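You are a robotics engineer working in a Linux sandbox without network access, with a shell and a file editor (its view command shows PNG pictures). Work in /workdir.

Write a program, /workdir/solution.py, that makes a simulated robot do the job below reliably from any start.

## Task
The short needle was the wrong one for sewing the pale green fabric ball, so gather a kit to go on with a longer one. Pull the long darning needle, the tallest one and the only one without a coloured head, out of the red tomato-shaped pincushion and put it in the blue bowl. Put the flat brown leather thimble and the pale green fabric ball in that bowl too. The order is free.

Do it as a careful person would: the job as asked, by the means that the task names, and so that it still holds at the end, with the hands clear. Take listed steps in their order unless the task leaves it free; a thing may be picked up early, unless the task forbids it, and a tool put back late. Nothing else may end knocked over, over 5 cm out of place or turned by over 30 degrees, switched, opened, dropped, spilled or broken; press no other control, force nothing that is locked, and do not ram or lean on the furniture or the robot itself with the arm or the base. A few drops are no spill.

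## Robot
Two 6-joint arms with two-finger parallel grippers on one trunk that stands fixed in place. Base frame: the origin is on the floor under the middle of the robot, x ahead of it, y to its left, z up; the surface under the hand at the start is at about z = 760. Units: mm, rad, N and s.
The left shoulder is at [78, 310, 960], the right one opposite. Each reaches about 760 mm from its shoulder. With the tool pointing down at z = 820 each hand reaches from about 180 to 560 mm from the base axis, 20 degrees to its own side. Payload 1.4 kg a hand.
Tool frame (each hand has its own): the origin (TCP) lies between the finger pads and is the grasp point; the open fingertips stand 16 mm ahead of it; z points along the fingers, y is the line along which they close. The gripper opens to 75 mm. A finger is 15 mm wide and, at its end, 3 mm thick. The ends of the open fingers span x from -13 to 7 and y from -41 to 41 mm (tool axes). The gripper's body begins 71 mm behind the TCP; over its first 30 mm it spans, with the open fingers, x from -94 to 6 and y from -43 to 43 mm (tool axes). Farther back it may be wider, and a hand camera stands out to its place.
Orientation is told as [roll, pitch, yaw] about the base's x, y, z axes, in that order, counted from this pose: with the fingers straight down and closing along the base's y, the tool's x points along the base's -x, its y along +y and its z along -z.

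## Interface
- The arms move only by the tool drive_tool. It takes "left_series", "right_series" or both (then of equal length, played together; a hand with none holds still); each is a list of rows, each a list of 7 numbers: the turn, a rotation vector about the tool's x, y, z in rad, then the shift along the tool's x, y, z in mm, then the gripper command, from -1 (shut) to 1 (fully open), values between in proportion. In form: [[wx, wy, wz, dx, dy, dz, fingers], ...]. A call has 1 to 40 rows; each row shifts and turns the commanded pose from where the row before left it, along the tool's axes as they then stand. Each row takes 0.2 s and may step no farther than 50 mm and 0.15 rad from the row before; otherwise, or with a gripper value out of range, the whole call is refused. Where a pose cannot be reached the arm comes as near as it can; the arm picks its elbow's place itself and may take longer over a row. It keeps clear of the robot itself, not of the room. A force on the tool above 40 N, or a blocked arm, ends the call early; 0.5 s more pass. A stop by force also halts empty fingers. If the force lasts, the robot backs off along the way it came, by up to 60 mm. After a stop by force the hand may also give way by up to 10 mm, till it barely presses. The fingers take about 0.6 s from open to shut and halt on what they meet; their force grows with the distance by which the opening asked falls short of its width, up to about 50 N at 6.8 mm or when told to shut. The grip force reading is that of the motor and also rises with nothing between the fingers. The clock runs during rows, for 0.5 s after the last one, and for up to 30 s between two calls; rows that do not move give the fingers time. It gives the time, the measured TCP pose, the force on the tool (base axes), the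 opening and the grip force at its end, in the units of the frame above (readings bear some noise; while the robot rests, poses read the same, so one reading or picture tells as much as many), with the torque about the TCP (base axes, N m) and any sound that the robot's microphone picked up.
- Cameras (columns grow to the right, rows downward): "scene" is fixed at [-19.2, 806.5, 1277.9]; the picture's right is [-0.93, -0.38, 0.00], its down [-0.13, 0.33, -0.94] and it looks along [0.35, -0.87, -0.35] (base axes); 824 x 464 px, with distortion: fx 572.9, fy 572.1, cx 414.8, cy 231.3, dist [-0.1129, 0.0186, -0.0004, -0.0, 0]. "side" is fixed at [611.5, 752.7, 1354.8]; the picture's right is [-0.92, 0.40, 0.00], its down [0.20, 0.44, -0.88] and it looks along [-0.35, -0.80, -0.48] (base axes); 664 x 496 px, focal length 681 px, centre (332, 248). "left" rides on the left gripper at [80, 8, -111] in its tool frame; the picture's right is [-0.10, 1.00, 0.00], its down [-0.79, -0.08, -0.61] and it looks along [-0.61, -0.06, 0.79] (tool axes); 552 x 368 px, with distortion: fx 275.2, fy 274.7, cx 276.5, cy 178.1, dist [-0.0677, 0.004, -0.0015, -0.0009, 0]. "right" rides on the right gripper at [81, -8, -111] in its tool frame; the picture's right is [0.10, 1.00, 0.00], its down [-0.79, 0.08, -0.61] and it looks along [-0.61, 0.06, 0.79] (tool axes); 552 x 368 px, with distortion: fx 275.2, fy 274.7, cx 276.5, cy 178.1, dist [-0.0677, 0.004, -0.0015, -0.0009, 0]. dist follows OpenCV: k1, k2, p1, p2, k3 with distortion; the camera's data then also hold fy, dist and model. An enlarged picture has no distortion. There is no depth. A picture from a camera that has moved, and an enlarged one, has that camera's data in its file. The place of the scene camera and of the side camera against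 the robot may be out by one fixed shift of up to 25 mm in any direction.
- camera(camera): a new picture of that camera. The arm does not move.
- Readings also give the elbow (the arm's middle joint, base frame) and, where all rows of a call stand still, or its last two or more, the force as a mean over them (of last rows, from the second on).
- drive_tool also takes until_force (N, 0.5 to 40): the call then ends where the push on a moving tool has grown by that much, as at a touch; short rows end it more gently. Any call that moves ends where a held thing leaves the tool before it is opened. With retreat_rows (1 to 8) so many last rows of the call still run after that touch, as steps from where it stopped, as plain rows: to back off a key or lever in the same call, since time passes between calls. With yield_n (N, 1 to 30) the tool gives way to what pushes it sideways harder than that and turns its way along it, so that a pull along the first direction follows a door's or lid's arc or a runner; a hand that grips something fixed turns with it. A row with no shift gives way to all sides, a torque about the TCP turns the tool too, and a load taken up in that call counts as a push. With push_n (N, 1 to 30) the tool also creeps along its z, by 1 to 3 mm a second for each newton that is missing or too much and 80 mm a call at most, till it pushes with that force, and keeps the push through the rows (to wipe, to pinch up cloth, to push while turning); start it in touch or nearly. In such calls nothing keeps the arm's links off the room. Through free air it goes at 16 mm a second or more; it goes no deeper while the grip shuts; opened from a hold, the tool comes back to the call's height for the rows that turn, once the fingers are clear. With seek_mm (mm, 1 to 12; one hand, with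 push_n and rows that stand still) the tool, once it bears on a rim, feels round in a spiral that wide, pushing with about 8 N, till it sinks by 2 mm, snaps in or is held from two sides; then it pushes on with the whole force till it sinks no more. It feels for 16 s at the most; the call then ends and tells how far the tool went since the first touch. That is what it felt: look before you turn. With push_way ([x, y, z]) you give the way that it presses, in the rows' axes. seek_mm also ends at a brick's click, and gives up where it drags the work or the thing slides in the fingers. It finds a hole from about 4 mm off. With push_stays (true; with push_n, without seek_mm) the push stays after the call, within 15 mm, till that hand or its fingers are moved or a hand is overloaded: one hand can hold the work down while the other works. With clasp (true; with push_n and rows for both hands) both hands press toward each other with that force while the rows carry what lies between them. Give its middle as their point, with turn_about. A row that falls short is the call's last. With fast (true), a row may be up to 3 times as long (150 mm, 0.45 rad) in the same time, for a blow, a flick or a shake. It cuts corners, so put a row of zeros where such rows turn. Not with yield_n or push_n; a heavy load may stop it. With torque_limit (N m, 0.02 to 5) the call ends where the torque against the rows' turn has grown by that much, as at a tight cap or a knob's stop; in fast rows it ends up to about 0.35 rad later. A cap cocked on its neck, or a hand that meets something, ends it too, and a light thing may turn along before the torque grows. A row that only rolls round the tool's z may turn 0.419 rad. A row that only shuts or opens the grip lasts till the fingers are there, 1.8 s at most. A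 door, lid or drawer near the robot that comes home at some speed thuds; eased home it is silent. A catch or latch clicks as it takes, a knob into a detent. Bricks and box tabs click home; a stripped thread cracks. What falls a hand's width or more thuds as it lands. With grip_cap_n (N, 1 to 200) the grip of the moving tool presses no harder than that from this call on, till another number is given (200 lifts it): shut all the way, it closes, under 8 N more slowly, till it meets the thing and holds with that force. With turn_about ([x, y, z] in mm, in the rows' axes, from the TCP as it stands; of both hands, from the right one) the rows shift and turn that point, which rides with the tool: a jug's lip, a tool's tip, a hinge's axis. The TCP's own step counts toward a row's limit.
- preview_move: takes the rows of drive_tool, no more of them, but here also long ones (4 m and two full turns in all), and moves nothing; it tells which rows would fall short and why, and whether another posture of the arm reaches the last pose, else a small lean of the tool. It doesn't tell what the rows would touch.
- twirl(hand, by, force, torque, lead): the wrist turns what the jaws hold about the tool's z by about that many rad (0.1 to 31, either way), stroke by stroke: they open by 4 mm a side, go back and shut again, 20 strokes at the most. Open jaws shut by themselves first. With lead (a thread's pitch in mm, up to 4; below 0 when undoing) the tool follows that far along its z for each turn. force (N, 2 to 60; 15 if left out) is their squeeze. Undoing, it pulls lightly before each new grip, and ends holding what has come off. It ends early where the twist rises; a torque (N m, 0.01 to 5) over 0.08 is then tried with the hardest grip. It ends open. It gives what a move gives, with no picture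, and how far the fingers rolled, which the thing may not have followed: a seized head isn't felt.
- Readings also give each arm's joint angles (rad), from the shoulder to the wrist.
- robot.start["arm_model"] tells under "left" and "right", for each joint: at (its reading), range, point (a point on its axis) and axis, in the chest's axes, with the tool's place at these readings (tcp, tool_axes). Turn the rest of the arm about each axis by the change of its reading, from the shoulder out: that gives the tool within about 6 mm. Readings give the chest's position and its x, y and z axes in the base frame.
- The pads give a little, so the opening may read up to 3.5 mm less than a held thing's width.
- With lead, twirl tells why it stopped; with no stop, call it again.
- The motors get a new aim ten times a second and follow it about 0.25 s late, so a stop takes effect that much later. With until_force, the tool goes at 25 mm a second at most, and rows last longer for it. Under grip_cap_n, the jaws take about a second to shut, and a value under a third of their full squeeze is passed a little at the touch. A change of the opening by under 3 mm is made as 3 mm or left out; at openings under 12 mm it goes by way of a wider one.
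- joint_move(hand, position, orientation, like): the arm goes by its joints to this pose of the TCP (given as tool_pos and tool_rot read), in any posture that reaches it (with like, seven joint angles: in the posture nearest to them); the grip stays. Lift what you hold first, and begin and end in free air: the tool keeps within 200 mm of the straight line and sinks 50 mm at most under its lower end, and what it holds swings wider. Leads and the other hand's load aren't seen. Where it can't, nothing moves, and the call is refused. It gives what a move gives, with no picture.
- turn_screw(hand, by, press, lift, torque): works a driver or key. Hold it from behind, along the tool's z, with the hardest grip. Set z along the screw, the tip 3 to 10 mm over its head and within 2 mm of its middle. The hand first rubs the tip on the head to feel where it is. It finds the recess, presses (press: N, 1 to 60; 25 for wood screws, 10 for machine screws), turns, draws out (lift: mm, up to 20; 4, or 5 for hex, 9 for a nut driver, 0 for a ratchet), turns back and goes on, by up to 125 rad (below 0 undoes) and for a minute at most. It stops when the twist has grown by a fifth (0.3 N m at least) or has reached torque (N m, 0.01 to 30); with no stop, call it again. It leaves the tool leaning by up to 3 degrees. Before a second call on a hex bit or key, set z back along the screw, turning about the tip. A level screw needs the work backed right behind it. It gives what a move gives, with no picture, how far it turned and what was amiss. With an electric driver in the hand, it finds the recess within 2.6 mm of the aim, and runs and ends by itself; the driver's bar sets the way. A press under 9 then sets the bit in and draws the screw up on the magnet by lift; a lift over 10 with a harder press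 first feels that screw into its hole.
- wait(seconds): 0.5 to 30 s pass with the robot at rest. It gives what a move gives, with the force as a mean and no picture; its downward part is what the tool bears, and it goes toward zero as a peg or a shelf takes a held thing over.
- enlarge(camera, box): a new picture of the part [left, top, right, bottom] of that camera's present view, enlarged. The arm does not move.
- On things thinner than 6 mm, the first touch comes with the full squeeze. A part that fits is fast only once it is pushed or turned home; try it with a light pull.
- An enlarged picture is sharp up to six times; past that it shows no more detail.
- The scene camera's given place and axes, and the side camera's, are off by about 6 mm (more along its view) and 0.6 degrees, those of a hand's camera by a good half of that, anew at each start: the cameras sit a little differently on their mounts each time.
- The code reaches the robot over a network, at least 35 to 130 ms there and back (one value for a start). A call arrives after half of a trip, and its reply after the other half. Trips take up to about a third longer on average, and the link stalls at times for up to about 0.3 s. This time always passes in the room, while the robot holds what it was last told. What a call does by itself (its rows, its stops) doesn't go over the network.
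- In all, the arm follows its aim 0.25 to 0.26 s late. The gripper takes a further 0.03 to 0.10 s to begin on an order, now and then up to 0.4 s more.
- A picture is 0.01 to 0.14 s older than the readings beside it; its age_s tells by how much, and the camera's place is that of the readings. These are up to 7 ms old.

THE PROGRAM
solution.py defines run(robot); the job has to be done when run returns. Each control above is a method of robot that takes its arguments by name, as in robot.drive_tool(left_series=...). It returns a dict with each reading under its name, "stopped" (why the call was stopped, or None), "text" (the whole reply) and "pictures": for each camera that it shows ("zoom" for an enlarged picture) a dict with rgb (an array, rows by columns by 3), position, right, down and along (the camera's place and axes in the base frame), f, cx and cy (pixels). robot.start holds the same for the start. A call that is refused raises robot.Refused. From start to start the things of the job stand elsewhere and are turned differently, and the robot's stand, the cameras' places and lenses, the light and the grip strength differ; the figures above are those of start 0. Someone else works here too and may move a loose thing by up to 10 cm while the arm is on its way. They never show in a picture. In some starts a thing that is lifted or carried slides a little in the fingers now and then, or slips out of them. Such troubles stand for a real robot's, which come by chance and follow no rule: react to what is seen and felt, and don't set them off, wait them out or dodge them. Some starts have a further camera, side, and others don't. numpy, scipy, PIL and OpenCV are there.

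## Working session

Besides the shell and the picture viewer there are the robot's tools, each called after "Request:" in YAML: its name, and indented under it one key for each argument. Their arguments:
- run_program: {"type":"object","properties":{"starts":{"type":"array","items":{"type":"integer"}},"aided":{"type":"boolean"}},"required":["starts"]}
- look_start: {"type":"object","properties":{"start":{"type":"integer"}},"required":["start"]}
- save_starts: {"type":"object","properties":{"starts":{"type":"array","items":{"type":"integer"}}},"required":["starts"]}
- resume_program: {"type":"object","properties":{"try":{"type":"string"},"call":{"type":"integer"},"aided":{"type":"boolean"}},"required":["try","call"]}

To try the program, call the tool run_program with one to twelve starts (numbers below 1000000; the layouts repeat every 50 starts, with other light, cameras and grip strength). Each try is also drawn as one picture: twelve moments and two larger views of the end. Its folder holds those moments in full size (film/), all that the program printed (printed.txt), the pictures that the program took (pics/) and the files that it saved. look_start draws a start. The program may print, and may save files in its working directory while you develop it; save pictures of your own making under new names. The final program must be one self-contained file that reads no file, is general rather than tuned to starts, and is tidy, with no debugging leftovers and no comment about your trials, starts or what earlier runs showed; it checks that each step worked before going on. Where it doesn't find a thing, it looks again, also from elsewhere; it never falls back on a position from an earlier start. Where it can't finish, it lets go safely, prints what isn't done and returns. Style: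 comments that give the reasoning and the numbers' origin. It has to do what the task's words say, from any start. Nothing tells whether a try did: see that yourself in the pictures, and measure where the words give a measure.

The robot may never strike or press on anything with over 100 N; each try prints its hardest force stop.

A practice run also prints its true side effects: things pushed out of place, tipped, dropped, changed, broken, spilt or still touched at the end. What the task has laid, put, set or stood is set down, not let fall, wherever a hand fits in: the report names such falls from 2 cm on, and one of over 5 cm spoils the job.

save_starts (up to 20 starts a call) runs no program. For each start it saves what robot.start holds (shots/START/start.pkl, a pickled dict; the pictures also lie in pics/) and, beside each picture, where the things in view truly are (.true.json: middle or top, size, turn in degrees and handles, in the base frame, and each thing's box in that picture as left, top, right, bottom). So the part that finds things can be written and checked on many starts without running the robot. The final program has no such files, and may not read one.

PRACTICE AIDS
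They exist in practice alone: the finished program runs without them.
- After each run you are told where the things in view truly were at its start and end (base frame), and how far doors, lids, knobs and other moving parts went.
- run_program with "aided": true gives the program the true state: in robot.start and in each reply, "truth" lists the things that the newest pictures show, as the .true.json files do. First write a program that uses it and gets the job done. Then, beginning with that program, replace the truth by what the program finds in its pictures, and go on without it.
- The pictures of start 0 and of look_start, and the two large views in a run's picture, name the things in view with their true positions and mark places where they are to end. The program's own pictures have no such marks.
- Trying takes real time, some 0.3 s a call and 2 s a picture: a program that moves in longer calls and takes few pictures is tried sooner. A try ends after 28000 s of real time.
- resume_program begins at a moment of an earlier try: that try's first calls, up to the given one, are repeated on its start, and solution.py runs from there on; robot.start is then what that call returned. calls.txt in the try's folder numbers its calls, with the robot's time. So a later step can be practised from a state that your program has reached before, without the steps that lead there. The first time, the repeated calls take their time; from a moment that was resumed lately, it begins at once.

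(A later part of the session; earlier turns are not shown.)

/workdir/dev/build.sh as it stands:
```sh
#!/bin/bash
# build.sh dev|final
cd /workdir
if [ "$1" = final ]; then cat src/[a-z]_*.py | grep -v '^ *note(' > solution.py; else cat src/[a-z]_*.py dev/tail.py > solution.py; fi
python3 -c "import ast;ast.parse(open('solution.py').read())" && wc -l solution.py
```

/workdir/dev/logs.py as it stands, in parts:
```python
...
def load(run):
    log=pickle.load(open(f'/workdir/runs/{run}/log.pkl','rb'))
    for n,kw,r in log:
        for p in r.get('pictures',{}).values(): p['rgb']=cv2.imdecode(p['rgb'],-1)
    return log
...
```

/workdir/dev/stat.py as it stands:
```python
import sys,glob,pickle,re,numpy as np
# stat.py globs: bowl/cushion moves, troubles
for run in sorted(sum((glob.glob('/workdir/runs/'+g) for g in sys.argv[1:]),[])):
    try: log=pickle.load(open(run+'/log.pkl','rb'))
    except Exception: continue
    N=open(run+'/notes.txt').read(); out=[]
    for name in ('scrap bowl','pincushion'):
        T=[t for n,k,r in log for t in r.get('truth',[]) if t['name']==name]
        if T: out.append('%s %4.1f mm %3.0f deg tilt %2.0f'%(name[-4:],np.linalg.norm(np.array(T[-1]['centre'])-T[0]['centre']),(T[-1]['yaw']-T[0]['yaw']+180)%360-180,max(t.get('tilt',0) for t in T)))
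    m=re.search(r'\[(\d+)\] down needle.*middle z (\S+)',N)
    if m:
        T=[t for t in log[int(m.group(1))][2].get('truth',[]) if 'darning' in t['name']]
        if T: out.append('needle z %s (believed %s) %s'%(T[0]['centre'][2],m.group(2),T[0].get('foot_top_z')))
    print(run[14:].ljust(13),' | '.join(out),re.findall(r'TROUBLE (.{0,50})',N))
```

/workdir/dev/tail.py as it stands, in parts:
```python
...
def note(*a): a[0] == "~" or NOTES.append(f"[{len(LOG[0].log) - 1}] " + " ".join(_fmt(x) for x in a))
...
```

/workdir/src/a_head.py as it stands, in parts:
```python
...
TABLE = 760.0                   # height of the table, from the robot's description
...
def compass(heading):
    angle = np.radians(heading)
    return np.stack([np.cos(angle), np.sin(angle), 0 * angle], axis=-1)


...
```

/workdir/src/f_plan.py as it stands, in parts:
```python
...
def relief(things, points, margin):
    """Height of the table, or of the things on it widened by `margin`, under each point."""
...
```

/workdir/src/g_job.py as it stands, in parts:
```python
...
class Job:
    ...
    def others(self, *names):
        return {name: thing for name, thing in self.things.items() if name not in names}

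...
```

Request:
run_program:
  starts: [72,70,71,73,74,75,76,77,78,79]
  aided: true

```text
start 72: the program ran to its end; ended at 217 s after 143 calls; force stops 0; side effects: leather thimble was let fall 3 cm into its place; picture: runs/038_start72/film.png
truly, at the start (base frame, mm): scrap bowl middle [458.0, -13.0, 782.0], turned 57.0 degrees; leather thimble middle [538.0, -209.0, 766.0], turned 175.0 degrees; fabric ball middle [430.0, -130.0, 775.0], turned -90.0 degrees
truly, at the end (base frame, mm): long darning needle middle [458.0, -14.0, 767.0], turned -153.0 degrees; scrap bowl middle [458.0, -13.0, 782.0], turned 56.0 degrees; leather thimble middle [453.0, 5.0, 771.0], turned -176.0 degrees; fabric ball middle [462.0, -22.0, 783.0], turned 169.0 degrees; glass-headed pin middle [551.0, 145.0, 804.0], turned 34.0 degrees; pincushion middle [568.0, 156.0, 782.0], turned 94.0 degrees; glass-headed pin middle [565.0, 133.0, 802.0], turned 85.0 degrees; glass-headed pin middle [591.0, 160.0, 802.0], turned -172.0 degrees; glass-headed pin middle [582.0, 142.0, 804.0], turned 137.0 degrees
truly, parts that move: sewing box lid turns from 0 (shut) to 93 (open) degrees: -0 at the start, -0 to -0 on the way, -0 at the end
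thimble, attempt 1: the thimble is not in the fingers
All three things are in the bowl.

start 70: the program ran to its end; ended at 230 s after 162 calls; force stops 0; side effects: none; picture: runs/038_start70/film.png
truly, at the start (base frame, mm): scrap bowl middle [364.0, 32.0, 782.0], turned -166.0 degrees; leather thimble middle [443.0, -231.0, 766.0], turned -128.0 degrees; fabric ball middle [380.0, -130.0, 775.0], turned -90.0 degrees; finished fabric bead middle [605.0, 479.0, 777.0], turned -90.0 degrees; pot of finished beads middle [630.0, 465.0, 790.0], turned 10.0 degrees; finished fabric bead middle [630.0, 436.0, 777.0], turned -90.0 degrees; finished fabric bead middle [630.0, 465.0, 777.0], turned -90.0 degrees; finished fabric bead middle [630.0, 493.0, 777.0], turned -90.0 degrees; pincushion middle [520.0, 150.0, 782.0], turned 90.0 degrees; finished fabric bead middle [655.0, 450.0, 777.0], turned -90.0 degrees; finished fabric bead middle [655.0, 479.0, 777.0], turned -90.0 degrees; bail of the pot of finished beads middle [680.0, 474.0, 822.0], turned to -0.0 degrees (shut 0.0, open 165.0)
truly, at the end (base frame, mm): long darning needle middle [365.0, 26.0, 767.0], turned -158.0 degrees; scrap bowl middle [364.0, 32.0, 782.0], turned -166.0 degrees; leather thimble middle [355.0, 25.0, 774.0], turned -96.0 degrees; fabric ball middle [381.0, 47.0, 784.0], turned -131.0 degrees; glass-headed pin middle [492.0, 161.0, 802.0], turned -16.0 degrees; glass-headed pin middle [507.0, 173.0, 804.0], turned -68.0 degrees; glass-headed pin middle [498.0, 142.0, 804.0], turned 35.0 degrees; glass-headed pin middle [538.0, 158.0, 802.0], turned -171.0 degrees; pincushion middle [515.0, 154.0, 782.0], turned 95.0 degrees; glass-headed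 pin middle [513.0, 131.0, 802.0], turned 87.0 degrees; finished fabric bead middle [605.0, 479.0, 777.0], turned -90.0 degrees; glass-headed pin middle [530.0, 140.0, 804.0], turned 138.0 degrees; pot of finished beads middle [630.0, 465.0, 790.0], turned 10.0 degrees; finished fabric bead middle [630.0, 465.0, 777.0], turned -90.0 degrees; finished fabric bead middle [630.0, 493.0, 777.0], turned -90.0 degrees; finished fabric bead middle [655.0, 479.0, 777.0], turned -90.0 degrees
truly, parts that move: bail of the pot of finished beads turns from 0 (shut) to 165 (open) degrees: -0 at the start, -0 to -0 on the way, -0 at the end; sewing box lid turns from 0 (shut) to 93 (open) degrees: -0 at the start, -0 to -0 on the way, -0 at the end; second drawer of the notions chest slides from 0 (shut) to 140 (open) mm: 0 at the start, 0 to 0 on the way, 0 at the end; third drawer of the notions chest slides from 0 (shut) to 140 (open) mm: 0 at the start, 0 to 0 on the way, 0 at the end; top drawer of the notions chest slides from 0 (shut) to 140 (open) mm: 0 at the start, 0 to 0 on the way, 0 at the end; bottom drawer of the notions chest slides from 0 (shut) to 140 (open) mm: 0 at the start, 0 to 0 on the way, 0 at the end
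All three things are in the bowl.

start 71: the program ran to its end; ended at 197 s after 139 calls; force stops 0; side effects: none; picture: runs/038_start71/film.png
truly, at the start (base frame, mm): scrap bowl middle [359.0, -30.0, 782.0], turned 22.0 degrees; leather thimble middle [450.0, -314.0, 766.0], turned 60.0 degrees; fabric ball middle [380.0, -180.0, 775.0], turned -90.0 degrees; pot of finished beads middle [630.0, 415.0, 790.0], turned 10.0 degrees; finished fabric bead middle [630.0, 415.0, 777.0], turned -90.0 degrees; finished fabric bead middle [630.0, 443.0, 777.0], turned -90.0 degrees; finished fabric bead middle [630.0, 386.0, 777.0], turned -90.0 degrees; finished fabric bead middle [655.0, 429.0, 777.0], turned -90.0 degrees; finished fabric bead middle [655.0, 400.0, 777.0], turned -90.0 degrees; bail of the pot of finished beads middle [680.0, 424.0, 822.0], turned to -0.0 degrees (shut 0.0, open 165.0); sewing box lid middle [691.0, -331.0, 813.0], turned to -0.0 degrees (shut 0.0, open 93.0); pincushion middle [520.0, 100.0, 782.0], turned 90.0 degrees
truly, at the end (base frame, mm): long darning needle middle [356.0, -28.0, 767.0], turned -137.0 degrees; scrap bowl middle [359.0, -30.0, 782.0], turned 22.0 degrees; leather thimble middle [353.0, -19.0, 774.0], turned 50.0 degrees; fabric ball middle [376.0, -28.0, 783.0], turned -134.0 degrees; glass-headed pin middle [494.0, 114.0, 802.0], turned -19.0 degrees; pot of finished beads middle [630.0, 415.0, 790.0], turned 10.0 degrees; glass-headed pin middle [499.0, 96.0, 804.0], turned 32.0 degrees; pincushion middle [517.0, 106.0, 782.0], turned 92.0 degrees; glass-headed pin middle [540.0, 109.0, 802.0], turned -174.0 degrees; glass-headed pin middle [514.0, 83.0, 802.0], turned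 83.0 degrees; bail of the pot of finished beads middle [680.0, 424.0, 822.0], turned to -0.0 degrees (shut 0.0, open 165.0); glass-headed pin middle [531.0, 92.0, 804.0], turned 135.0 degrees
truly, parts that move: bail of the pot of finished beads turns from 0 (shut) to 165 (open) degrees: -0 at the start, -0 to -0 on the way, -0 at the end; sewing box lid turns from 0 (shut) to 93 (open) degrees: -0 at the start, -0 to -0 on the way, -0 at the end; top drawer of the notions chest slides from 0 (shut) to 140 (open) mm: 0 at the start, 0 to 0 on the way, 0 at the end; lid of the recipe box turns from 0 (shut) to 110 (open) degrees: -0 at the start, -0 to -0 on the way, -0 at the end; second drawer of the notions chest slides from 0 (shut) to 140 (open) mm: 0 at the start, 0 to 0 on the way, 0 at the end; third drawer of the notions chest slides from 0 (shut) to 140 (open) mm: 0 at the start, 0 to 0 on the way, 0 at the end; bottom drawer of the notions chest slides from 0 (shut) to 140 (open) mm: 0 at the start, 0 to 0 on the way, 0 at the end
All three things are in the bowl.

start 73: the program ran to its end; ended at 216 s after 147 calls; force stops 0; side effects: none; picture: runs/038_start73/film.png
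truly, at the start (base frame, mm): scrap bowl middle [326.0, 58.0, 782.0], turned 145.0 degrees; leather thimble middle [410.0, -194.0, 766.0], turned 59.0 degrees; fabric ball middle [380.0, -80.0, 775.0], turned -90.0 degrees; pot of finished beads middle [630.0, 515.0, 790.0], turned 10.0 degrees; pincushion middle [520.0, 200.0, 782.0], turned 90.0 degrees; finished fabric bead middle [630.0, 515.0, 777.0], turned -90.0 degrees; finished fabric bead middle [630.0, 543.0, 777.0], turned -90.0 degrees; sewing box lid middle [692.0, -231.0, 813.0], turned to -0.0 degrees (shut 0.0, open 93.0)
truly, at the end (base frame, mm): long darning needle middle [329.0, 63.0, 767.0], turned -154.0 degrees; scrap bowl middle [326.0, 58.0, 782.0], turned 145.0 degrees; leather thimble middle [332.0, 69.0, 774.0], turned 55.0 degrees; fabric ball middle [307.0, 41.0, 786.0], turned -49.0 degrees; glass-headed pin middle [494.0, 197.0, 804.0], turned 28.0 degrees; glass-headed pin middle [508.0, 183.0, 802.0], turned 80.0 degrees; pincushion middle [513.0, 206.0, 782.0], turned 88.0 degrees; glass-headed pin middle [525.0, 191.0, 804.0], turned 131.0 degrees; thread spool middle [618.0, -590.0, 797.0], turned -90.0 degrees
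truly, parts that move: sewing box lid turns from 0 (shut) to 93 (open) degrees: -0 at the start, -0 to -0 on the way, -0 at the end; top drawer of the notions chest slides from 0 (shut) to 140 (open) mm: 0 at the start, 0 to 0 on the way, 0 at the end; second drawer of the notions chest slides from 0 (shut) to 140 (open) mm: 0 at the start, 0 to 0 on the way, 0 at the end; third drawer of the notions chest slides from 0 (shut) to 140 (open) mm: 0 at the start, 0 to 0 on the way, 0 at the end; bottom drawer of the notions chest slides from 0 (shut) to 140 (open) mm: 0 at the start, 0 to 0 on the way, 0 at the end
All three things are in the bowl.

start 74: the program ran to its end; ended at 235 s after 159 calls; force stops 0; side effects: none; picture: runs/038_start74/film.png
truly, at the start (base frame, mm): scrap bowl middle [439.0, -66.0, 782.0], turned 172.0 degrees; leather thimble middle [337.0, -289.0, 766.0], turned -66.0 degrees; fabric ball middle [330.0, -180.0, 775.0], turned -90.0 degrees; finished fabric bead middle [555.0, 429.0, 777.0], turned -90.0 degrees; pot of finished beads middle [580.0, 415.0, 790.0], turned 10.0 degrees; finished fabric bead middle [580.0, 415.0, 777.0], turned -90.0 degrees; finished fabric bead middle [580.0, 386.0, 777.0], turned -90.0 degrees; finished fabric bead middle [580.0, 443.0, 777.0], turned -90.0 degrees; bail of the pot of finished beads middle [630.0, 424.0, 822.0], turned to -0.0 degrees (shut 0.0, open 165.0); finished fabric bead middle [605.0, 401.0, 777.0], turned -90.0 degrees; finished fabric bead middle [605.0, 429.0, 777.0], turned -90.0 degrees; sewing box lid middle [641.0, -331.0, 813.0], turned to -0.0 degrees (shut 0.0, open 93.0); sewing box middle [642.0, -331.0, 785.0], turned -91.0 degrees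; pincushion middle [470.0, 100.0, 782.0], turned 90.0 degrees; stray fabric scrap middle [634.0, -59.0, 766.0], its own corners [[628.0, -45.0, 766.0], [627.0, -67.0, 766.0], [639.0, -68.0, 766.0], [640.0, -57.0, 766.0]], 100% lying open; fabric scrap middle [680.0, -126.0, 766.0], its own corners [[677.0, -121.0, 766.0], [675.0, -131.0, 766.0], [682.0, -134.0, 766.0], [685.0, -120.0, 767.0]], 100% lying open
truly, at the end (base frame, mm): long darning needle middle [439.0, -65.0, 767.0], turned -154.0 degrees; scrap bowl middle [439.0, -66.0, 782.0], turned 172.0 degrees; leather thimble middle [450.0, -64.0, 774.0], turned -59.0 degrees; fabric ball middle [416.0, -67.0, 783.0], turned -97.0 degrees; finished fabric bead middle [555.0, 429.0, 777.0], turned -90.0 degrees; pot of finished beads middle [580.0, 415.0, 790.0], turned 10.0 degrees; finished fabric bead middle [580.0, 415.0, 777.0], turned -90.0 degrees; finished fabric bead middle [580.0, 443.0, 777.0], turned -90.0 degrees; bail of the pot of finished beads middle [630.0, 424.0, 822.0], turned to -0.0 degrees (shut 0.0, open 165.0); finished fabric bead middle [605.0, 429.0, 777.0], turned -90.0 degrees; pincushion middle [466.0, 107.0, 782.0], turned 93.0 degrees; sewing box lid middle [641.0, -331.0, 813.0], turned to -0.0 degrees (shut 0.0, open 93.0); glass-headed pin middle [464.0, 84.0, 802.0], turned 84.0 degrees; glass-headed pin middle [480.0, 93.0, 804.0], turned 136.0 degrees; top drawer of the notions chest middle [681.0, -510.0, 945.0], slid to 0.0 (shut 0.0, open 140.0); sewing box middle [642.0, -331.0, 785.0], turned -91.0 degrees
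truly, parts that move: bail of the pot of finished beads turns from 0 (shut) to 165 (open) degrees: -0 at the start, -0 to -0 on the way, -0 at the end; sewing box lid turns from 0 (shut) to 93 (open) degrees: -0 at the start, -0 to -0 on the way, -0 at the end; top drawer of the notions chest slides from 0 (shut) to 140 (open) mm: 0 at the start, 0 to 0 on the way, 0 at the end; lid of the recipe box turns from 0 (shut) to 110 (open) degrees: -0 at the start, -0 to -0 on the way, -0 at the end; second drawer of the notions chest slides from 0 (shut) to 140 (open) mm: 0 at the start, 0 to 0 on the way, 0 at the end
All three things are in the bowl.

start 75: the program ran to its end; ended at 203 s after 139 calls; force stops 0; side effects: none; picture: runs/038_start75/film.png
truly, at the start (base frame, mm): scrap bowl middle [393.0, 75.0, 782.0], turned 71.0 degrees; leather thimble middle [416.0, -75.0, 766.0], turned -173.0 degrees; fabric ball middle [380.0, -130.0, 775.0], turned -90.0 degrees; pincushion middle [520.0, 150.0, 782.0], turned 90.0 degrees; pot of finished beads middle [630.0, 465.0, 790.0], turned 10.0 degrees; finished fabric bead middle [630.0, 465.0, 777.0], turned -90.0 degrees; finished fabric bead middle [630.0, 436.0, 777.0], turned -90.0 degrees; finished fabric bead middle [630.0, 493.0, 777.0], turned -90.0 degrees; finished fabric bead middle [655.0, 451.0, 777.0], turned -90.0 degrees; finished fabric bead middle [655.0, 479.0, 777.0], turned -90.0 degrees
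truly, at the end (base frame, mm): long darning needle middle [389.0, 75.0, 767.0], turned -141.0 degrees; scrap bowl middle [393.0, 75.0, 782.0], turned 72.0 degrees; leather thimble middle [393.0, 90.0, 775.0], turned 142.0 degrees; fabric ball middle [410.0, 56.0, 785.0], turned 175.0 degrees; glass-headed pin middle [492.0, 162.0, 802.0], turned -17.0 degrees; glass-headed pin middle [507.0, 174.0, 804.0], turned -68.0 degrees; glass-headed pin middle [498.0, 143.0, 804.0], turned 35.0 degrees; glass-headed pin middle [538.0, 158.0, 802.0], turned -171.0 degrees; pincushion middle [515.0, 155.0, 782.0], turned 95.0 degrees; glass-headed pin middle [513.0, 131.0, 802.0], turned 86.0 degrees; glass-headed pin middle [529.0, 141.0, 804.0], turned 138.0 degrees; pot of finished beads middle [630.0, 465.0, 790.0], turned 10.0 degrees; finished fabric bead middle [630.0, 493.0, 777.0], turned -90.0 degrees
truly, parts that move: sewing box lid turns from 0 (shut) to 93 (open) degrees: -0 at the start, -0 to -0 on the way, -0 at the end
All three things are in the bowl.

start 76: the program ran to its end; ended at 219 s after 146 calls; force stops 0; side effects: none; picture: runs/038_start76/film.png
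truly, at the start (base frame, mm): scrap bowl middle [527.0, 58.0, 782.0], turned -47.0 degrees; leather thimble middle [531.0, -60.0, 766.0], turned -171.0 degrees; fabric ball middle [430.0, -80.0, 775.0], turned -90.0 degrees
truly, at the end (base frame, mm): long darning needle middle [526.0, 65.0, 767.0], turned -125.0 degrees; scrap bowl middle [527.0, 58.0, 782.0], turned -47.0 degrees; leather thimble middle [516.0, 66.0, 774.0], turned -155.0 degrees; fabric ball middle [542.0, 48.0, 783.0], turned -84.0 degrees; glass-headed pin middle [544.0, 207.0, 802.0], turned -17.0 degrees; glass-headed pin middle [559.0, 219.0, 804.0], turned -68.0 degrees; glass-headed pin middle [550.0, 188.0, 804.0], turned 35.0 degrees; glass-headed pin middle [565.0, 176.0, 802.0], turned 86.0 degrees; pincushion middle [567.0, 200.0, 782.0], turned 95.0 degrees; glass-headed pin middle [590.0, 203.0, 802.0], turned -171.0 degrees; glass-headed pin middle [582.0, 186.0, 804.0], turned 138.0 degrees
truly, parts that move: sewing box lid turns from 0 (shut) to 93 (open) degrees: -0 at the start, -0 to -0 on the way, -0 at the end
All three things are in the bowl.

start 77: the program ran to its end; ended at 212 s after 142 calls; force stops 0; side effects: none; picture: runs/038_start77/film.png
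truly, at the start (base frame, mm): scrap bowl middle [424.0, 50.0, 782.0], turned 26.0 degrees; leather thimble middle [433.0, -84.0, 766.0], turned -78.0 degrees; fabric ball middle [330.0, -80.0, 775.0], turned -90.0 degrees; pot of finished beads middle [580.0, 515.0, 790.0], turned 10.0 degrees; finished fabric bead middle [580.0, 486.0, 777.0], turned -90.0 degrees; finished fabric bead middle [580.0, 515.0, 777.0], turned -90.0 degrees; finished fabric bead middle [580.0, 543.0, 777.0], turned -90.0 degrees; pincushion middle [470.0, 200.0, 782.0], turned 90.0 degrees; finished fabric bead middle [605.0, 501.0, 777.0], turned -90.0 degrees; finished fabric bead middle [605.0, 529.0, 777.0], turned -90.0 degrees; bail of the pot of finished beads middle [630.0, 524.0, 822.0], turned to -0.0 degrees (shut 0.0, open 165.0); sewing box lid middle [642.0, -231.0, 813.0], turned to -0.0 degrees (shut 0.0, open 93.0)
truly, at the end (base frame, mm): long darning needle middle [427.0, 44.0, 767.0], turned -152.0 degrees; scrap bowl middle [424.0, 50.0, 782.0], turned 26.0 degrees; leather thimble middle [439.0, 45.0, 775.0], turned -57.0 degrees; fabric ball middle [405.0, 45.0, 782.0], turned -69.0 degrees; glass-headed pin middle [461.0, 223.0, 804.0], turned -73.0 degrees; glass-headed pin middle [449.0, 194.0, 804.0], turned 30.0 degrees; glass-headed pin middle [463.0, 181.0, 802.0], turned 81.0 degrees; glass-headed pin middle [490.0, 205.0, 802.0], turned -176.0 degrees; pincushion middle [467.0, 204.0, 782.0], turned 90.0 degrees; glass-headed pin middle [481.0, 189.0, 804.0], turned 133.0 degrees; pot of finished beads middle [580.0, 515.0, 790.0], turned 10.0 degrees; thread spool middle [568.0, -590.0, 797.0], turned -90.0 degrees; top drawer of the notions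 chest middle [682.0, -410.0, 945.0], slid to 0.0 (shut 0.0, open 140.0); bail of the pot of finished beads middle [630.0, 524.0, 822.0], turned to -0.0 degrees (shut 0.0, open 165.0); second drawer of the notions chest middle [682.0, -410.0, 889.0], slid to 0.0 (shut 0.0, open 140.0); lid of the recipe box middle [697.0, -396.0, 1001.0], turned to -0.0 degrees (shut 0.0, open 110.0)
truly, parts that move: bail of the pot of finished beads turns from 0 (shut) to 165 (open) degrees: -0 at the start, -0 to -0 on the way, -0 at the end; sewing box lid turns from 0 (shut) to 93 (open) degrees: -0 at the start, -0 to -0 on the way, -0 at the end; top drawer of the notions chest slides from 0 (shut) to 140 (open) mm: 0 at the start, 0 to 0 on the way, 0 at the end; second drawer of the notions chest slides from 0 (shut) to 140 (open) mm: 0 at the start, 0 to 0 on the way, 0 at the end; lid of the recipe box turns from 0 (shut) to 110 (open) degrees: -0 at the start, -0 to -0 on the way, -0 at the end; third drawer of the notions chest slides from 0 (shut) to 140 (open) mm: 0 at the start, 0 to 0 on the way, 0 at the end
All three things are in the bowl.

start 78: the program ran to its end; ended at 203 s after 142 calls; force stops 0; side effects: none; picture: runs/038_start78/film.png
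truly, at the start (base frame, mm): scrap bowl middle [408.0, -50.0, 782.0], turned -155.0 degrees; leather thimble middle [463.0, -271.0, 766.0], turned -178.0 degrees; fabric ball middle [380.0, -180.0, 775.0], turned -90.0 degrees; finished fabric bead middle [605.0, 429.0, 777.0], turned -90.0 degrees; pot of finished beads middle [630.0, 415.0, 790.0], turned 10.0 degrees; finished fabric bead middle [630.0, 415.0, 777.0], turned -90.0 degrees; finished fabric bead middle [630.0, 443.0, 777.0], turned -90.0 degrees; finished fabric bead middle [630.0, 386.0, 777.0], turned -90.0 degrees; finished fabric bead middle [655.0, 429.0, 777.0], turned -90.0 degrees; finished fabric bead middle [655.0, 400.0, 777.0], turned -90.0 degrees; bail of the pot of finished beads middle [680.0, 424.0, 822.0], turned to -0.0 degrees (shut 0.0, open 165.0); sewing box lid middle [691.0, -331.0, 813.0], turned to -0.0 degrees (shut 0.0, open 93.0); pincushion middle [520.0, 100.0, 782.0], turned 90.0 degrees
truly, at the end (base frame, mm): long darning needle middle [413.0, -50.0, 767.0], turned -112.0 degrees; scrap bowl middle [409.0, -50.0, 782.0], turned -154.0 degrees; leather thimble middle [413.0, -56.0, 774.0], turned -173.0 degrees; fabric ball middle [405.0, -32.0, 784.0], turned -129.0 degrees; finished fabric bead middle [605.0, 429.0, 777.0], turned -90.0 degrees; glass-headed pin middle [494.0, 114.0, 802.0], turned -18.0 degrees; pot of finished beads middle [630.0, 415.0, 790.0], turned 10.0 degrees; finished fabric bead middle [630.0, 415.0, 777.0], turned -90.0 degrees; finished fabric bead middle [630.0, 443.0, 777.0], turned -90.0 degrees; glass-headed pin middle [499.0, 95.0, 804.0], turned 33.0 degrees; pincushion middle [516.0, 106.0, 782.0], turned 93.0 degrees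; glass-headed pin middle [539.0, 109.0, 802.0], turned -172.0 degrees; finished fabric bead middle [655.0, 429.0, 777.0], turned -90.0 degrees; glass-headed pin middle [514.0, 83.0, 802.0], turned 85.0 degrees; bail of the pot of finished beads middle [680.0, 424.0, 822.0], turned to -0.0 degrees (shut 0.0, open 165.0); glass-headed pin middle [531.0, 92.0, 804.0], turned 136.0 degrees
truly, parts that move: bail of the pot of finished beads turns from 0 (shut) to 165 (open) degrees: -0 at the start, -0 to -0 on the way, -0 at the end; sewing box lid turns from 0 (shut) to 93 (open) degrees: -0 at the start, -0 to -0 on the way, -0 at the end; second drawer of the notions chest slides from 0 (shut) to 140 (open) mm: 0 at the start, 0 to 0 on the way, 0 at the end
All three things are in the bowl.

start 79: the program ran to its end; ended at 221 s after 146 calls; force stops 0; side effects: none; picture: runs/038_start79/film.png
truly, at the start (base frame, mm): scrap bowl middle [308.0, 113.0, 782.0], turned 14.0 degrees; leather thimble middle [404.0, -118.0, 766.0], turned -40.0 degrees; fabric ball middle [330.0, -80.0, 775.0], turned -90.0 degrees; pot of finished beads middle [580.0, 515.0, 790.0], turned 10.0 degrees; finished fabric bead middle [580.0, 486.0, 777.0], turned -90.0 degrees; finished fabric bead middle [580.0, 515.0, 777.0], turned -90.0 degrees; finished fabric bead middle [580.0, 543.0, 777.0], turned -90.0 degrees; pincushion middle [470.0, 200.0, 782.0], turned 90.0 degrees; finished fabric bead middle [605.0, 501.0, 777.0], turned -90.0 degrees; finished fabric bead middle [605.0, 529.0, 777.0], turned -90.0 degrees; bail of the pot of finished beads middle [630.0, 524.0, 822.0], turned to -0.0 degrees (shut 0.0, open 165.0)
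truly, at the end (base frame, mm): long darning needle middle [303.0, 111.0, 767.0], turned -150.0 degrees; scrap bowl middle [308.0, 113.0, 782.0], turned 14.0 degrees; leather thimble middle [313.0, 101.0, 775.0], turned -42.0 degrees; fabric ball middle [290.0, 131.0, 784.0], turned -112.0 degrees; glass-headed pin middle [443.0, 208.0, 802.0], turned -16.0 degrees; glass-headed pin middle [457.0, 220.0, 804.0], turned -67.0 degrees; glass-headed pin middle [488.0, 205.0, 802.0], turned -170.0 degrees; glass-headed pin middle [464.0, 178.0, 802.0], turned 87.0 degrees; pincushion middle [465.0, 201.0, 782.0], turned 95.0 degrees; glass-headed pin middle [480.0, 188.0, 804.0], turned 138.0 degrees; pot of finished beads middle [580.0, 515.0, 790.0], turned 10.0 degrees; thread spool middle [568.0, -590.0, 797.0], turned -90.0 degrees; top drawer of the notions chest middle [682.0, -410.0, 945.0], slid to 0.0 (shut 0.0, open 140.0); second drawer of the notions chest middle [682.0, -410.0, 889.0], slid to 0.0 (shut 0.0, open 140.0); bobbin on the winder middle [568.0, -665.0, 818.0], turned -90.0 degrees; third drawer of the notions chest middle [682.0, -410.0, 833.0], slid to 0.0 (shut 0.0, open 140.0)
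truly, parts that move: bail of the pot of finished beads turns from 0 (shut) to 165 (open) degrees: -0 at the start, -0 to -0 on the way, -0 at the end; top drawer of the notions chest slides from 0 (shut) to 140 (open) mm: 0 at the start, 0 to 0 on the way, 0 at the end; second drawer of the notions chest slides from 0 (shut) to 140 (open) mm: 0 at the start, 0 to 0 on the way, 0 at the end; third drawer of the notions chest slides from 0 (shut) to 140 (open) mm: 0 at the start, 0 to 0 on the way, 0 at the end; sewing box lid turns from 0 (shut) to 93 (open) degrees: -0 at the start, -0 to -0 on the way, -0 at the end; lid of the recipe box turns from 0 (shut) to 110 (open) degrees: -0 at the start, -0 to -0 on the way, -0 at the end
All three things are in the bowl.
```

```bash
cd /workdir && cat > dev/moved.py <<'E'
import sys,glob,pickle,numpy as np
for run in sorted(sum((glob.glob('/workdir/runs/'+g) for g in sys.argv[1:]),[])):
    try: log=pickle.load(open(run+'/log.pkl','rb'))
    except Exception: continue
    last={}; out=[]; hands={}
    for i,(n,k,r) in enumerate(log):
        for s in ('left','right'):
            if s+'_tool_pos' in r: hands[s]=np.array(r[s+'_tool_pos'])
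        for t in r.get('truth',[]):
            if t['name'] in ('scrap bowl','pincushion','leather thimble','fabric ball'):
                c=np.array(t['centre'])
                if t['name'] in last and np.linalg.norm((c-last[t['name']])[:2])>14 and abs(c[2]-last[t['name']][2])<2 and c[2]<785:
                    out.append('%s@%d moved %.0f (hand %.0f off)'%(t['name'][-6:],i,np.linalg.norm(c-last[t['name']]),min(np.linalg.norm(h-last[t['name']]) for h in hands.values())))
                last[t['name']]=c
    if out: print(run[14:],out[:5])
E
python3 dev/moved.py '02[4-9]*' '03[0-2]*' '038*'; python3 dev/stat.py '038*'
```

```text
032_start72 ['himble@261 moved 44 (hand 74 off)']
038_start70   bowl  0.0 mm   0 deg tilt  0 | hion  6.4 mm   5 deg tilt  0 | needle z 782.0 (believed 782.45) [767.0, 798.0] []
038_start71   bowl  0.0 mm   0 deg tilt  0 | hion  6.7 mm   2 deg tilt  0 | needle z 782.0 (believed 781.04) [770.0, 793.0] []
038_start72   bowl  0.0 mm  -1 deg tilt  0 | hion  6.3 mm   4 deg tilt  0 | needle z 787.0 (believed 781.36) [777.0, 797.0] ['thimble the thimble is not in the fingers']
038_start73   bowl  0.0 mm   0 deg tilt  0 | hion  9.2 mm  -2 deg tilt  2 | needle z 786.0 (believed 781.39) [774.0, 798.0] []
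038_start74   bowl  0.0 mm   0 deg tilt  0 | hion  8.1 mm   3 deg tilt  0 | needle z 788.0 (believed 782.94) [772.0, 803.0] []
038_start75   bowl  0.0 mm   1 deg tilt  0 | hion  7.1 mm   5 deg tilt  0 | needle z 785.0 (believed 780.12) [775.0, 794.0] []
038_start76   bowl  0.0 mm   0 deg tilt  0 | hion  3.0 mm   5 deg tilt  0 | needle z 784.0 (believed 780.86) [769.0, 800.0] []
038_start77   bowl  0.0 mm   0 deg tilt  0 | hion  5.0 mm   0 deg tilt  0 | needle z 782.0 (believed 782.76) [767.0, 797.0] []
038_start78   bowl  1.0 mm   1 deg tilt  0 | hion  7.2 mm   3 deg tilt  0 | needle z 778.0 (believed 782.77) [767.0, 789.0] []
038_start79   bowl  0.0 mm   0 deg tilt  0 | hion  5.1 mm   5 deg tilt  0 | needle z 779.0 (believed 782.09) [769.0, 788.0] []
```

```bash
cd /workdir && python3 dev/moved.py '00*' '01*' '02[0-3]*' '03[3-7]*' | cut -c1-260
```

```text
Traceback (most recent call last):
  File "/workdir/dev/moved.py", line 9, in <module>
    for t in r.get('truth',[]):
             ^^^^^
AttributeError: 'str' object has no attribute 'get'
```

```bash
cd /workdir && sed -i "s/    for i,(n,k,r) in enumerate(log):/    for i,(n,k,r) in enumerate(log):\n        if not isinstance(r,dict): continue/" dev/moved.py && python3 dev/moved.py '00*' '01*' '02[0-3]*' '03[3-7]*' | cut -c1-260; ls runs | wc -l
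```

```text
139Traceback (most recent call last):
  File "/workdir/dev/moved.py", line 6, in <module>
    for i,(n,k,r) in enumerate(log):
          ^^^^^^^
ValueError: too many values to unpack (expected 3)
```

```bash
cd /workdir && python3 dev/moved.py '01*' '02[0-3]*' '03[3-7]*' | cut -c1-260; for i in 3 4 5 6 7 8 9; do python3 dev/moved.py "00$i*" 2>/dev/null| cut -c1-260; done
```

```text
010_start2 ['p bowl@104 moved 78 (hand 38 off)', 'himble@104 moved 77 (hand 45 off)', 'p bowl@107 moved 76 (hand 41 off)', 'himble@107 moved 77 (hand 48 off)', 'p bowl@110 moved 72 (hand 41 off)']
010_start4 ['p bowl@77 moved 42 (hand 51 off)']
011_start2 ['himble@74 moved 16 (hand 21 off)']
011_start7 ['himble@81 moved 16 (hand 19 off)']
012_start11 ['p bowl@24 moved 62 (hand 217 off)']
012_start13 ['c ball@216 moved 14 (hand 7 off)']
012_start9 ['c ball@264 moved 16 (hand 5 off)']
034_start69 ['himble@164 moved 27 (hand 12 off)']
034_start73 ['p bowl@73 moved 52 (hand 119 off)']
035_start63 ['p bowl@57 moved 58 (hand 131 off)', 'p bowl@58 moved 18 (hand 134 off)', 'himble@72 moved 35 (hand 16 off)']
035_start76 ['himble@127 moved 15 (hand 25 off)']
036_start69 ['p bowl@50 moved 25 (hand 57 off)', 'p bowl@89 moved 29 (hand 49 off)', 'p bowl@128 moved 28 (hand 50 off)']
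036_start73 ['p bowl@94 moved 24 (hand 45 off)', 'p bowl@300 moved 29 (hand 39 off)']
036_start76 ['p bowl@64 moved 19 (hand 55 off)']
037_start68 ['p bowl@143 moved 26 (hand 50 off)', 'himble@143 moved 26 (hand 49 off)']
037_start69 ['p bowl@50 moved 30 (hand 51 off)', 'p bowl@90 moved 26 (hand 55 off)', 'p bowl@176 moved 16 (hand 55 off)', 'himble@176 moved 18 (hand 59 off)']
037_start77 ['p bowl@60 moved 59 (hand 111 off)', 'p bowl@102 moved 31 (hand 35 off)', 'p bowl@192 moved 26 (hand 43 off)', 'himble@192 moved 24 (hand 50 off)']
037_start79 ['p bowl@64 moved 28 (hand 38 off)', 'p bowl@210 moved 25 (hand 45 off)']
008_start3 ['himble@52 moved 14 (hand 24 off)']
```

```bash
cd /workdir && cat > dev/exp_moved.py <<'E'

def _run(robot):
    rng = np.random.default_rng(int(abs(robot.start["pictures"]["left"]["position"][0]) * 100))
    done = set()
    def spoil(job, name, key):
        if key not in done:
            done.add(key); t = job.things[name]
            for _ in range(100):
                d = rng.uniform(50, 100) * compass(rng.uniform(0, 360)); p = t.place + d
                if 290 < p[0] < 540 and relief(job.others(name), p, 65 if name == 'bowl' else 40) < TABLE + (35 if name == 'bowl' else 1): break
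            job.things[name] = t._replace(place=p); note('EXP spoil', name, d)
    b, a, m = Job.bring_over, Job.aim_at, Job.measure_needle
    p = Job.put_in_bowl
    def put(self): spoil(self, 'bowl', 'bowl' + self.load.name); return p(self)
    def aim(self, arm, name, tilt): spoil(self, name, name); return a(self, arm, name, tilt)
    def measure(self, arm): spoil(self, 'pincushion', 'c'); return m(self, arm)
    Job.put_in_bowl, Job.aim_at, Job.measure_needle = put, aim, measure
    _run0(robot)
E
cat dev/tail.py
```

```text
# ---- dev only
import pickle, time, traceback
np.set_printoptions(suppress=True, precision=1, linewidth=220)
NOTES = []
def _fmt(a):
    if isinstance(a, (float, np.floating)): return f"{a:.2f}"
    if isinstance(a, (list, tuple)): return "(" + " ".join(_fmt(x) for x in a) + ")"
    return str(a)
def note(*a): a[0] == "~" or NOTES.append(f"[{len(LOG[0].log) - 1}] " + " ".join(_fmt(x) for x in a))
LOG = []
class Logged:
    def __init__(s, robot): s._r = robot; s.start = robot.start; s.Refused = robot.Refused; s.log = [('start', {}, s.pack(robot.start))]
    def pack(s, r):
        r = dict(r); r['pictures'] = {k: {**v, 'rgb': cv2.imencode('.png', v['rgb'])[1]} for k, v in r.get('pictures', {}).items()}; return r
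    def __getattr__(s, n):
        def f(**kw):
            r = getattr(s._r, n)(**kw); s.log.append((n, kw, s.pack(r)))
            if r.get('stopped') or any('out of reach' in k for k in r): note('!!', (r.get('stopped') or '')[:75], [k for k in r if 'out of reach' in k])
            ex = [k for k in r if 'sound' in k or 'hear' in k]
            if ex: note('sound', [r[k] for k in ex])
            return r
        return f
_run, _View = run, View
VIEWS = []
class View(_View):
    def __init__(s, picture, arm):
        super().__init__(picture, arm)
        if picture is not arm.first_picture: VIEWS.append((len(LOG[0].log) - 1, {k: v for k, v in s.__dict__.items() if k != 'rgb'}))
def run(robot):
    LOG[:] = [Logged(robot)]; NOTES.clear(); VIEWS.clear()
    try: _run(LOG[0])
    except Exception:
        print(traceback.format_exc()[-700:]); raise
    finally:
        pickle.dump(LOG[0].log, open('log.pkl', 'wb')); pickle.dump(VIEWS, open('views.pkl', 'wb')); open('notes.txt', 'w').write("\n".join(NOTES) + "\n")
```

```bash
cd /workdir && sed -i 's/^def _run(robot):/_run0 = _run\ndef _run(robot):/' dev/exp_moved.py && dev/build.sh dev && cat dev/exp_moved.py >> solution.py
```

```text
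1490 solution.py
```

Request:
run_program:
  starts: [100,101,104,105,110,112]
  aided: true

```text
start 100: the program ran to its end; ended at 259 s after 182 calls; force stops 0; side effects: long darning needle was let fall 2 cm into its place; picture: runs/039_start100/film.png
truly, at the start (base frame, mm): long darning needle middle [483.0, 169.0, 811.0], turned -124.0 degrees; scrap bowl middle [335.0, -7.0, 782.0], turned -139.0 degrees; leather thimble middle [412.0, -169.0, 766.0], turned -18.0 degrees; fabric ball middle [330.0, -130.0, 775.0], turned -90.0 degrees; pot of finished beads middle [580.0, 465.0, 790.0], turned 10.0 degrees; finished fabric bead middle [580.0, 436.0, 777.0], turned -90.0 degrees; finished fabric bead middle [580.0, 465.0, 777.0], turned -90.0 degrees; finished fabric bead middle [580.0, 493.0, 777.0], turned -90.0 degrees; finished fabric bead middle [605.0, 451.0, 777.0], turned -90.0 degrees; bail of the pot of finished beads middle [630.0, 474.0, 822.0], turned to -0.0 degrees (shut 0.0, open 165.0); finished fabric bead middle [605.0, 479.0, 777.0], turned -90.0 degrees; pincushion middle [470.0, 150.0, 782.0], turned 90.0 degrees; sewing box lid middle [641.0, -281.0, 813.0], turned to -0.0 degrees (shut 0.0, open 93.0); stray fabric scrap middle [634.0, -9.0, 766.0], its own corners [[628.0, 5.0, 766.0], [627.0, -17.0, 766.0], [639.0, -18.0, 766.0], [640.0, -7.0, 766.0]], 100% lying open; sewing box middle [642.0, -281.0, 785.0], turned -91.0 degrees; fabric scrap middle [680.0, -76.0, 766.0], its own corners [[677.0, -71.0, 766.0], [675.0, -81.0, 766.0], [682.0, -84.0, 766.0], [685.0, -70.0, 767.0]], 100% lying open
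truly, at the end (base frame, mm): long darning needle middle [340.0, -9.0, 767.0], turned -99.0 degrees; scrap bowl middle [333.0, -9.0, 782.0], turned -139.0 degrees; leather thimble middle [333.0, -5.0, 774.0], turned -1.0 degrees; fabric ball middle [329.0, -27.0, 785.0], turned -130.0 degrees; glass-headed pin middle [451.0, 140.0, 804.0], turned 36.0 degrees; pincushion middle [467.0, 151.0, 782.0], turned 96.0 degrees; glass-headed pin middle [466.0, 128.0, 802.0], turned 87.0 degrees; glass-headed pin middle [482.0, 138.0, 804.0], turned 139.0 degrees; top drawer of the notions chest middle [681.0, -460.0, 945.0], slid to 0.0 (shut 0.0, open 140.0); sewing box lid middle [641.0, -281.0, 813.0], turned to -0.0 degrees (shut 0.0, open 93.0); lid of the recipe box middle [696.0, -446.0, 1001.0], turned to -0.0 degrees (shut 0.0, open 110.0); flat box for recipe sheets middle [698.0, -446.0, 994.0], turned -90.0 degrees; third drawer of the notions chest middle [681.0, -460.0, 833.0], slid to 0.0 (shut 0.0, open 140.0); sewing box middle [642.0, -281.0, 785.0], turned -91.0 degrees
truly, parts that move: bail of the pot of finished beads turns from 0 (shut) to 165 (open) degrees: -0 at the start, -0 to -0 on the way, -0 at the end; sewing box lid turns from 0 (shut) to 93 (open) degrees: -0 at the start, -0 to -0 on the way, -0 at the end; top drawer of the notions chest slides from 0 (shut) to 140 (open) mm: 0 at the start, 0 to 0 on the way, 0 at the end; second drawer of the notions chest slides from 0 (shut) to 140 (open) mm: 0 at the start, 0 to 0 on the way, 0 at the end; lid of the recipe box turns from 0 (shut) to 110 (open) degrees: -0 at the start, -0 to -0 on the way, -0 at the end; third drawer of the notions chest slides from 0 (shut) to 140 (open) mm: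 0 at the start, 0 to 0 on the way, 0 at the end; bail of the small aluminium pot turns from 0 (shut) to 165 (open) degrees: -0 at the start, -0 to -0 on the way, -0 at the end
needle, attempt 1: the needle is no longer where it was
thimble, attempt 1: the thimble is no longer where it was
All three things are in the bowl.

start 101: the program ran to its end; ended at 301 s after 210 calls; force stops 0; side effects: none; picture: runs/039_start101/film.png
truly, at the start (base frame, mm): scrap bowl middle [432.0, 76.0, 782.0], turned -63.0 degrees; leather thimble middle [422.0, -135.0, 766.0], turned 132.0 degrees; fabric ball middle [430.0, -80.0, 775.0], turned -90.0 degrees; pincushion middle [570.0, 200.0, 782.0], turned 90.0 degrees
truly, at the end (base frame, mm): long darning needle middle [432.0, 75.0, 767.0], turned -163.0 degrees; scrap bowl middle [432.0, 76.0, 782.0], turned -64.0 degrees; leather thimble middle [423.0, 81.0, 774.0], turned 129.0 degrees; fabric ball middle [456.0, 80.0, 784.0], turned -132.0 degrees; glass-headed pin middle [543.0, 213.0, 802.0], turned -19.0 degrees; glass-headed pin middle [558.0, 224.0, 804.0], turned -71.0 degrees; glass-headed pin middle [548.0, 194.0, 804.0], turned 32.0 degrees; glass-headed pin middle [562.0, 182.0, 802.0], turned 83.0 degrees; pincushion middle [565.0, 205.0, 782.0], turned 92.0 degrees; glass-headed pin middle [588.0, 208.0, 802.0], turned -174.0 degrees; glass-headed pin middle [579.0, 191.0, 804.0], turned 135.0 degrees
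truly, parts that move: bail of the pot of finished beads turns from 0 (shut) to 165 (open) degrees: -0 at the start, -0 to -0 on the way, -0 at the end; sewing box lid turns from 0 (shut) to 93 (open) degrees: -0 at the start, -0 to -0 on the way, -0 at the end
needle, attempt 1: the pictures show no needle in the pincushion
thimble, attempt 1: the thimble is no longer where it was
ball, attempt 1: the ball is no longer where it was
All three things are in the bowl.

start 104: the program ran to its end; ended at 334 s after 206 calls; force stops 0; side effects: none; picture: runs/039_start104/film.png
truly, at the start (base frame, mm): scrap bowl middle [488.0, -6.0, 782.0], turned 92.0 degrees; leather thimble middle [551.0, -184.0, 766.0], turned -97.0 degrees; fabric ball middle [430.0, -130.0, 775.0], turned -90.0 degrees; finished fabric bead middle [655.0, 479.0, 777.0], turned -90.0 degrees
truly, at the end (base frame, mm): long darning needle middle [479.0, -7.0, 767.0], turned -88.0 degrees; scrap bowl middle [487.0, -6.0, 782.0], turned 92.0 degrees; leather thimble middle [486.0, -17.0, 774.0], turned -59.0 degrees; fabric ball middle [502.0, 5.0, 783.0], turned -98.0 degrees; glass-headed pin middle [546.0, 160.0, 802.0], turned -16.0 degrees; glass-headed pin middle [561.0, 172.0, 804.0], turned -67.0 degrees; glass-headed pin middle [552.0, 142.0, 804.0], turned 35.0 degrees; pincushion middle [569.0, 153.0, 782.0], turned 95.0 degrees; glass-headed pin middle [568.0, 130.0, 802.0], turned 87.0 degrees; glass-headed pin middle [592.0, 157.0, 802.0], turned -170.0 degrees; finished fabric bead middle [655.0, 479.0, 777.0], turned -90.0 degrees
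truly, parts that move: bail of the pot of finished beads turns from 0 (shut) to 165 (open) degrees: -0 at the start, -0 to -0 on the way, -0 at the end; sewing box lid turns from 0 (shut) to 93 (open) degrees: -0 at the start, -0 to -0 on the way, -0 at the end; bail of the small aluminium pot turns from 0 (shut) to 165 (open) degrees: -0 at the start, -0 to -0 on the way, -0 at the end; second drawer of the notions chest slides from 0 (shut) to 140 (open) mm: 0 at the start, 0 to 0 on the way, 0 at the end; third drawer of the notions chest slides from 0 (shut) to 140 (open) mm: 0 at the start, 0 to 0 on the way, 0 at the end
needle, attempt 1: the needle is no longer where it was
All three things are in the bowl.

start 105: the program ran to its end; ended at 264 s after 191 calls; force stops 0; side effects: none; picture: runs/039_start105/film.png
truly, at the start (base frame, mm): long darning needle middle [583.0, 169.0, 811.0], turned -124.0 degrees; scrap bowl middle [439.0, 84.0, 782.0], turned -121.0 degrees; leather thimble middle [568.0, -128.0, 766.0], turned -1.0 degrees; fabric ball middle [430.0, -130.0, 775.0], turned -90.0 degrees; glass-headed pin middle [552.0, 140.0, 804.0], turned 30.0 degrees; glass-headed pin middle [564.0, 169.0, 804.0], turned -73.0 degrees; glass-headed pin middle [566.0, 127.0, 802.0], turned 81.0 degrees; glass-headed pin middle [584.0, 135.0, 804.0], turned 133.0 degrees; pincushion middle [570.0, 150.0, 782.0], turned 90.0 degrees; glass-headed pin middle [593.0, 152.0, 802.0], turned -176.0 degrees
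truly, at the end (base frame, mm): long darning needle middle [437.0, 76.0, 767.0], turned -164.0 degrees; scrap bowl middle [439.0, 84.0, 782.0], turned -121.0 degrees; leather thimble middle [440.0, 80.0, 774.0], turned 12.0 degrees; fabric ball middle [450.0, 104.0, 783.0], turned -76.0 degrees; glass-headed pin middle [546.0, 160.0, 802.0], turned -19.0 degrees; glass-headed pin middle [561.0, 172.0, 804.0], turned -70.0 degrees; glass-headed pin middle [551.0, 142.0, 804.0], turned 33.0 degrees; pincushion middle [569.0, 153.0, 782.0], turned 93.0 degrees; glass-headed pin middle [566.0, 129.0, 802.0], turned 84.0 degrees; glass-headed pin middle [592.0, 156.0, 802.0], turned -173.0 degrees; glass-headed pin middle [583.0, 138.0, 804.0], turned 136.0 degrees
truly, parts that move: sewing box lid turns from 0 (shut) to 93 (open) degrees: -0 at the start, -0 to -0 on the way, -0 at the end
needle, attempt 1: the pictures show no needle in the pincushion
ball, attempt 1: the ball is no longer where it was
All three things are in the bowl.

start 110: the program ran to its end; ended at 283 s after 209 calls; force stops 0; side effects: none; picture: runs/039_start110/film.png
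truly, at the start (base frame, mm): scrap bowl middle [427.0, -2.0, 782.0], turned 96.0 degrees; leather thimble middle [543.0, -142.0, 766.0], turned -88.0 degrees; fabric ball middle [430.0, -130.0, 775.0], turned -90.0 degrees; finished fabric bead middle [655.0, 479.0, 777.0], turned -90.0 degrees
truly, at the end (base frame, mm): long darning needle middle [433.0, 0.0, 767.0], turned -99.0 degrees; scrap bowl middle [430.0, 0.0, 782.0], turned 103.0 degrees; leather thimble middle [432.0, 0.0, 774.0], turned -47.0 degrees; fabric ball middle [412.0, -18.0, 782.0], turned -99.0 degrees; glass-headed pin middle [545.0, 160.0, 802.0], turned -17.0 degrees; glass-headed pin middle [551.0, 141.0, 804.0], turned 34.0 degrees; pincushion middle [568.0, 153.0, 782.0], turned 94.0 degrees; glass-headed pin middle [566.0, 129.0, 802.0], turned 86.0 degrees; glass-headed pin middle [591.0, 156.0, 802.0], turned -171.0 degrees
truly, parts that move: sewing box lid turns from 0 (shut) to 93 (open) degrees: -0 at the start, -0 to -0 on the way, -0 at the end
needle, attempt 1: the needle is no longer where it was
thimble, attempt 1: the thimble is no longer where it was
All three things are in the bowl.

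start 112: the program ran to its end; ended at 284 s after 184 calls; force stops 0; side effects: none; picture: runs/039_start112/film.png
truly, at the start (base frame, mm): scrap bowl middle [529.0, 4.0, 782.0], turned -172.0 degrees; leather thimble middle [509.0, -293.0, 766.0], turned -79.0 degrees; fabric ball middle [430.0, -130.0, 775.0], turned -90.0 degrees; pot of finished beads middle [680.0, 465.0, 790.0], turned 10.0 degrees
truly, at the end (base frame, mm): long darning needle middle [530.0, 3.0, 767.0], turned -141.0 degrees; scrap bowl middle [529.0, 4.0, 782.0], turned -171.0 degrees; leather thimble middle [539.0, 3.0, 774.0], turned -81.0 degrees; fabric ball middle [510.0, 7.0, 782.0], turned -135.0 degrees; glass-headed pin middle [541.0, 161.0, 802.0], turned -19.0 degrees; glass-headed pin middle [557.0, 173.0, 804.0], turned -71.0 degrees; glass-headed pin middle [546.0, 143.0, 804.0], turned 32.0 degrees; glass-headed pin middle [561.0, 130.0, 802.0], turned 84.0 degrees; pincushion middle [564.0, 153.0, 782.0], turned 92.0 degrees; glass-headed pin middle [587.0, 156.0, 802.0], turned -174.0 degrees; glass-headed pin middle [578.0, 139.0, 804.0], turned 135.0 degrees
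truly, parts that move: bail of the pot of finished beads turns from 0 (shut) to 165 (open) degrees: -0 at the start, -0 to -0 on the way, -0 at the end; sewing box lid turns from 0 (shut) to 93 (open) degrees: -0 at the start, -0 to -0 on the way, -0 at the end; second drawer of the notions chest slides from 0 (shut) to 140 (open) mm: 0 at the start, 0 to 0 on the way, 0 at the end; top drawer of the notions chest slides from 0 (shut) to 140 (open) mm: 0 at the start, 0 to 0 on the way, 0 at the end; third drawer of the notions chest slides from 0 (shut) to 140 (open) mm: 0 at the start, 0 to 0 on the way, 0 at the end; bottom drawer of the notions chest slides from 0 (shut) to 140 (open) mm: 0 at the start, 0 to 0 on the way, 0 at the end; lid of the recipe box turns from 0 (shut) to 110 (open) degrees: -0 at the start, -0 to -0 on the way, -0 at the end
needle, attempt 1: the needle is no longer where it was
thimble, attempt 1: the thimble is no longer where it was
All three things are in the bowl.
```

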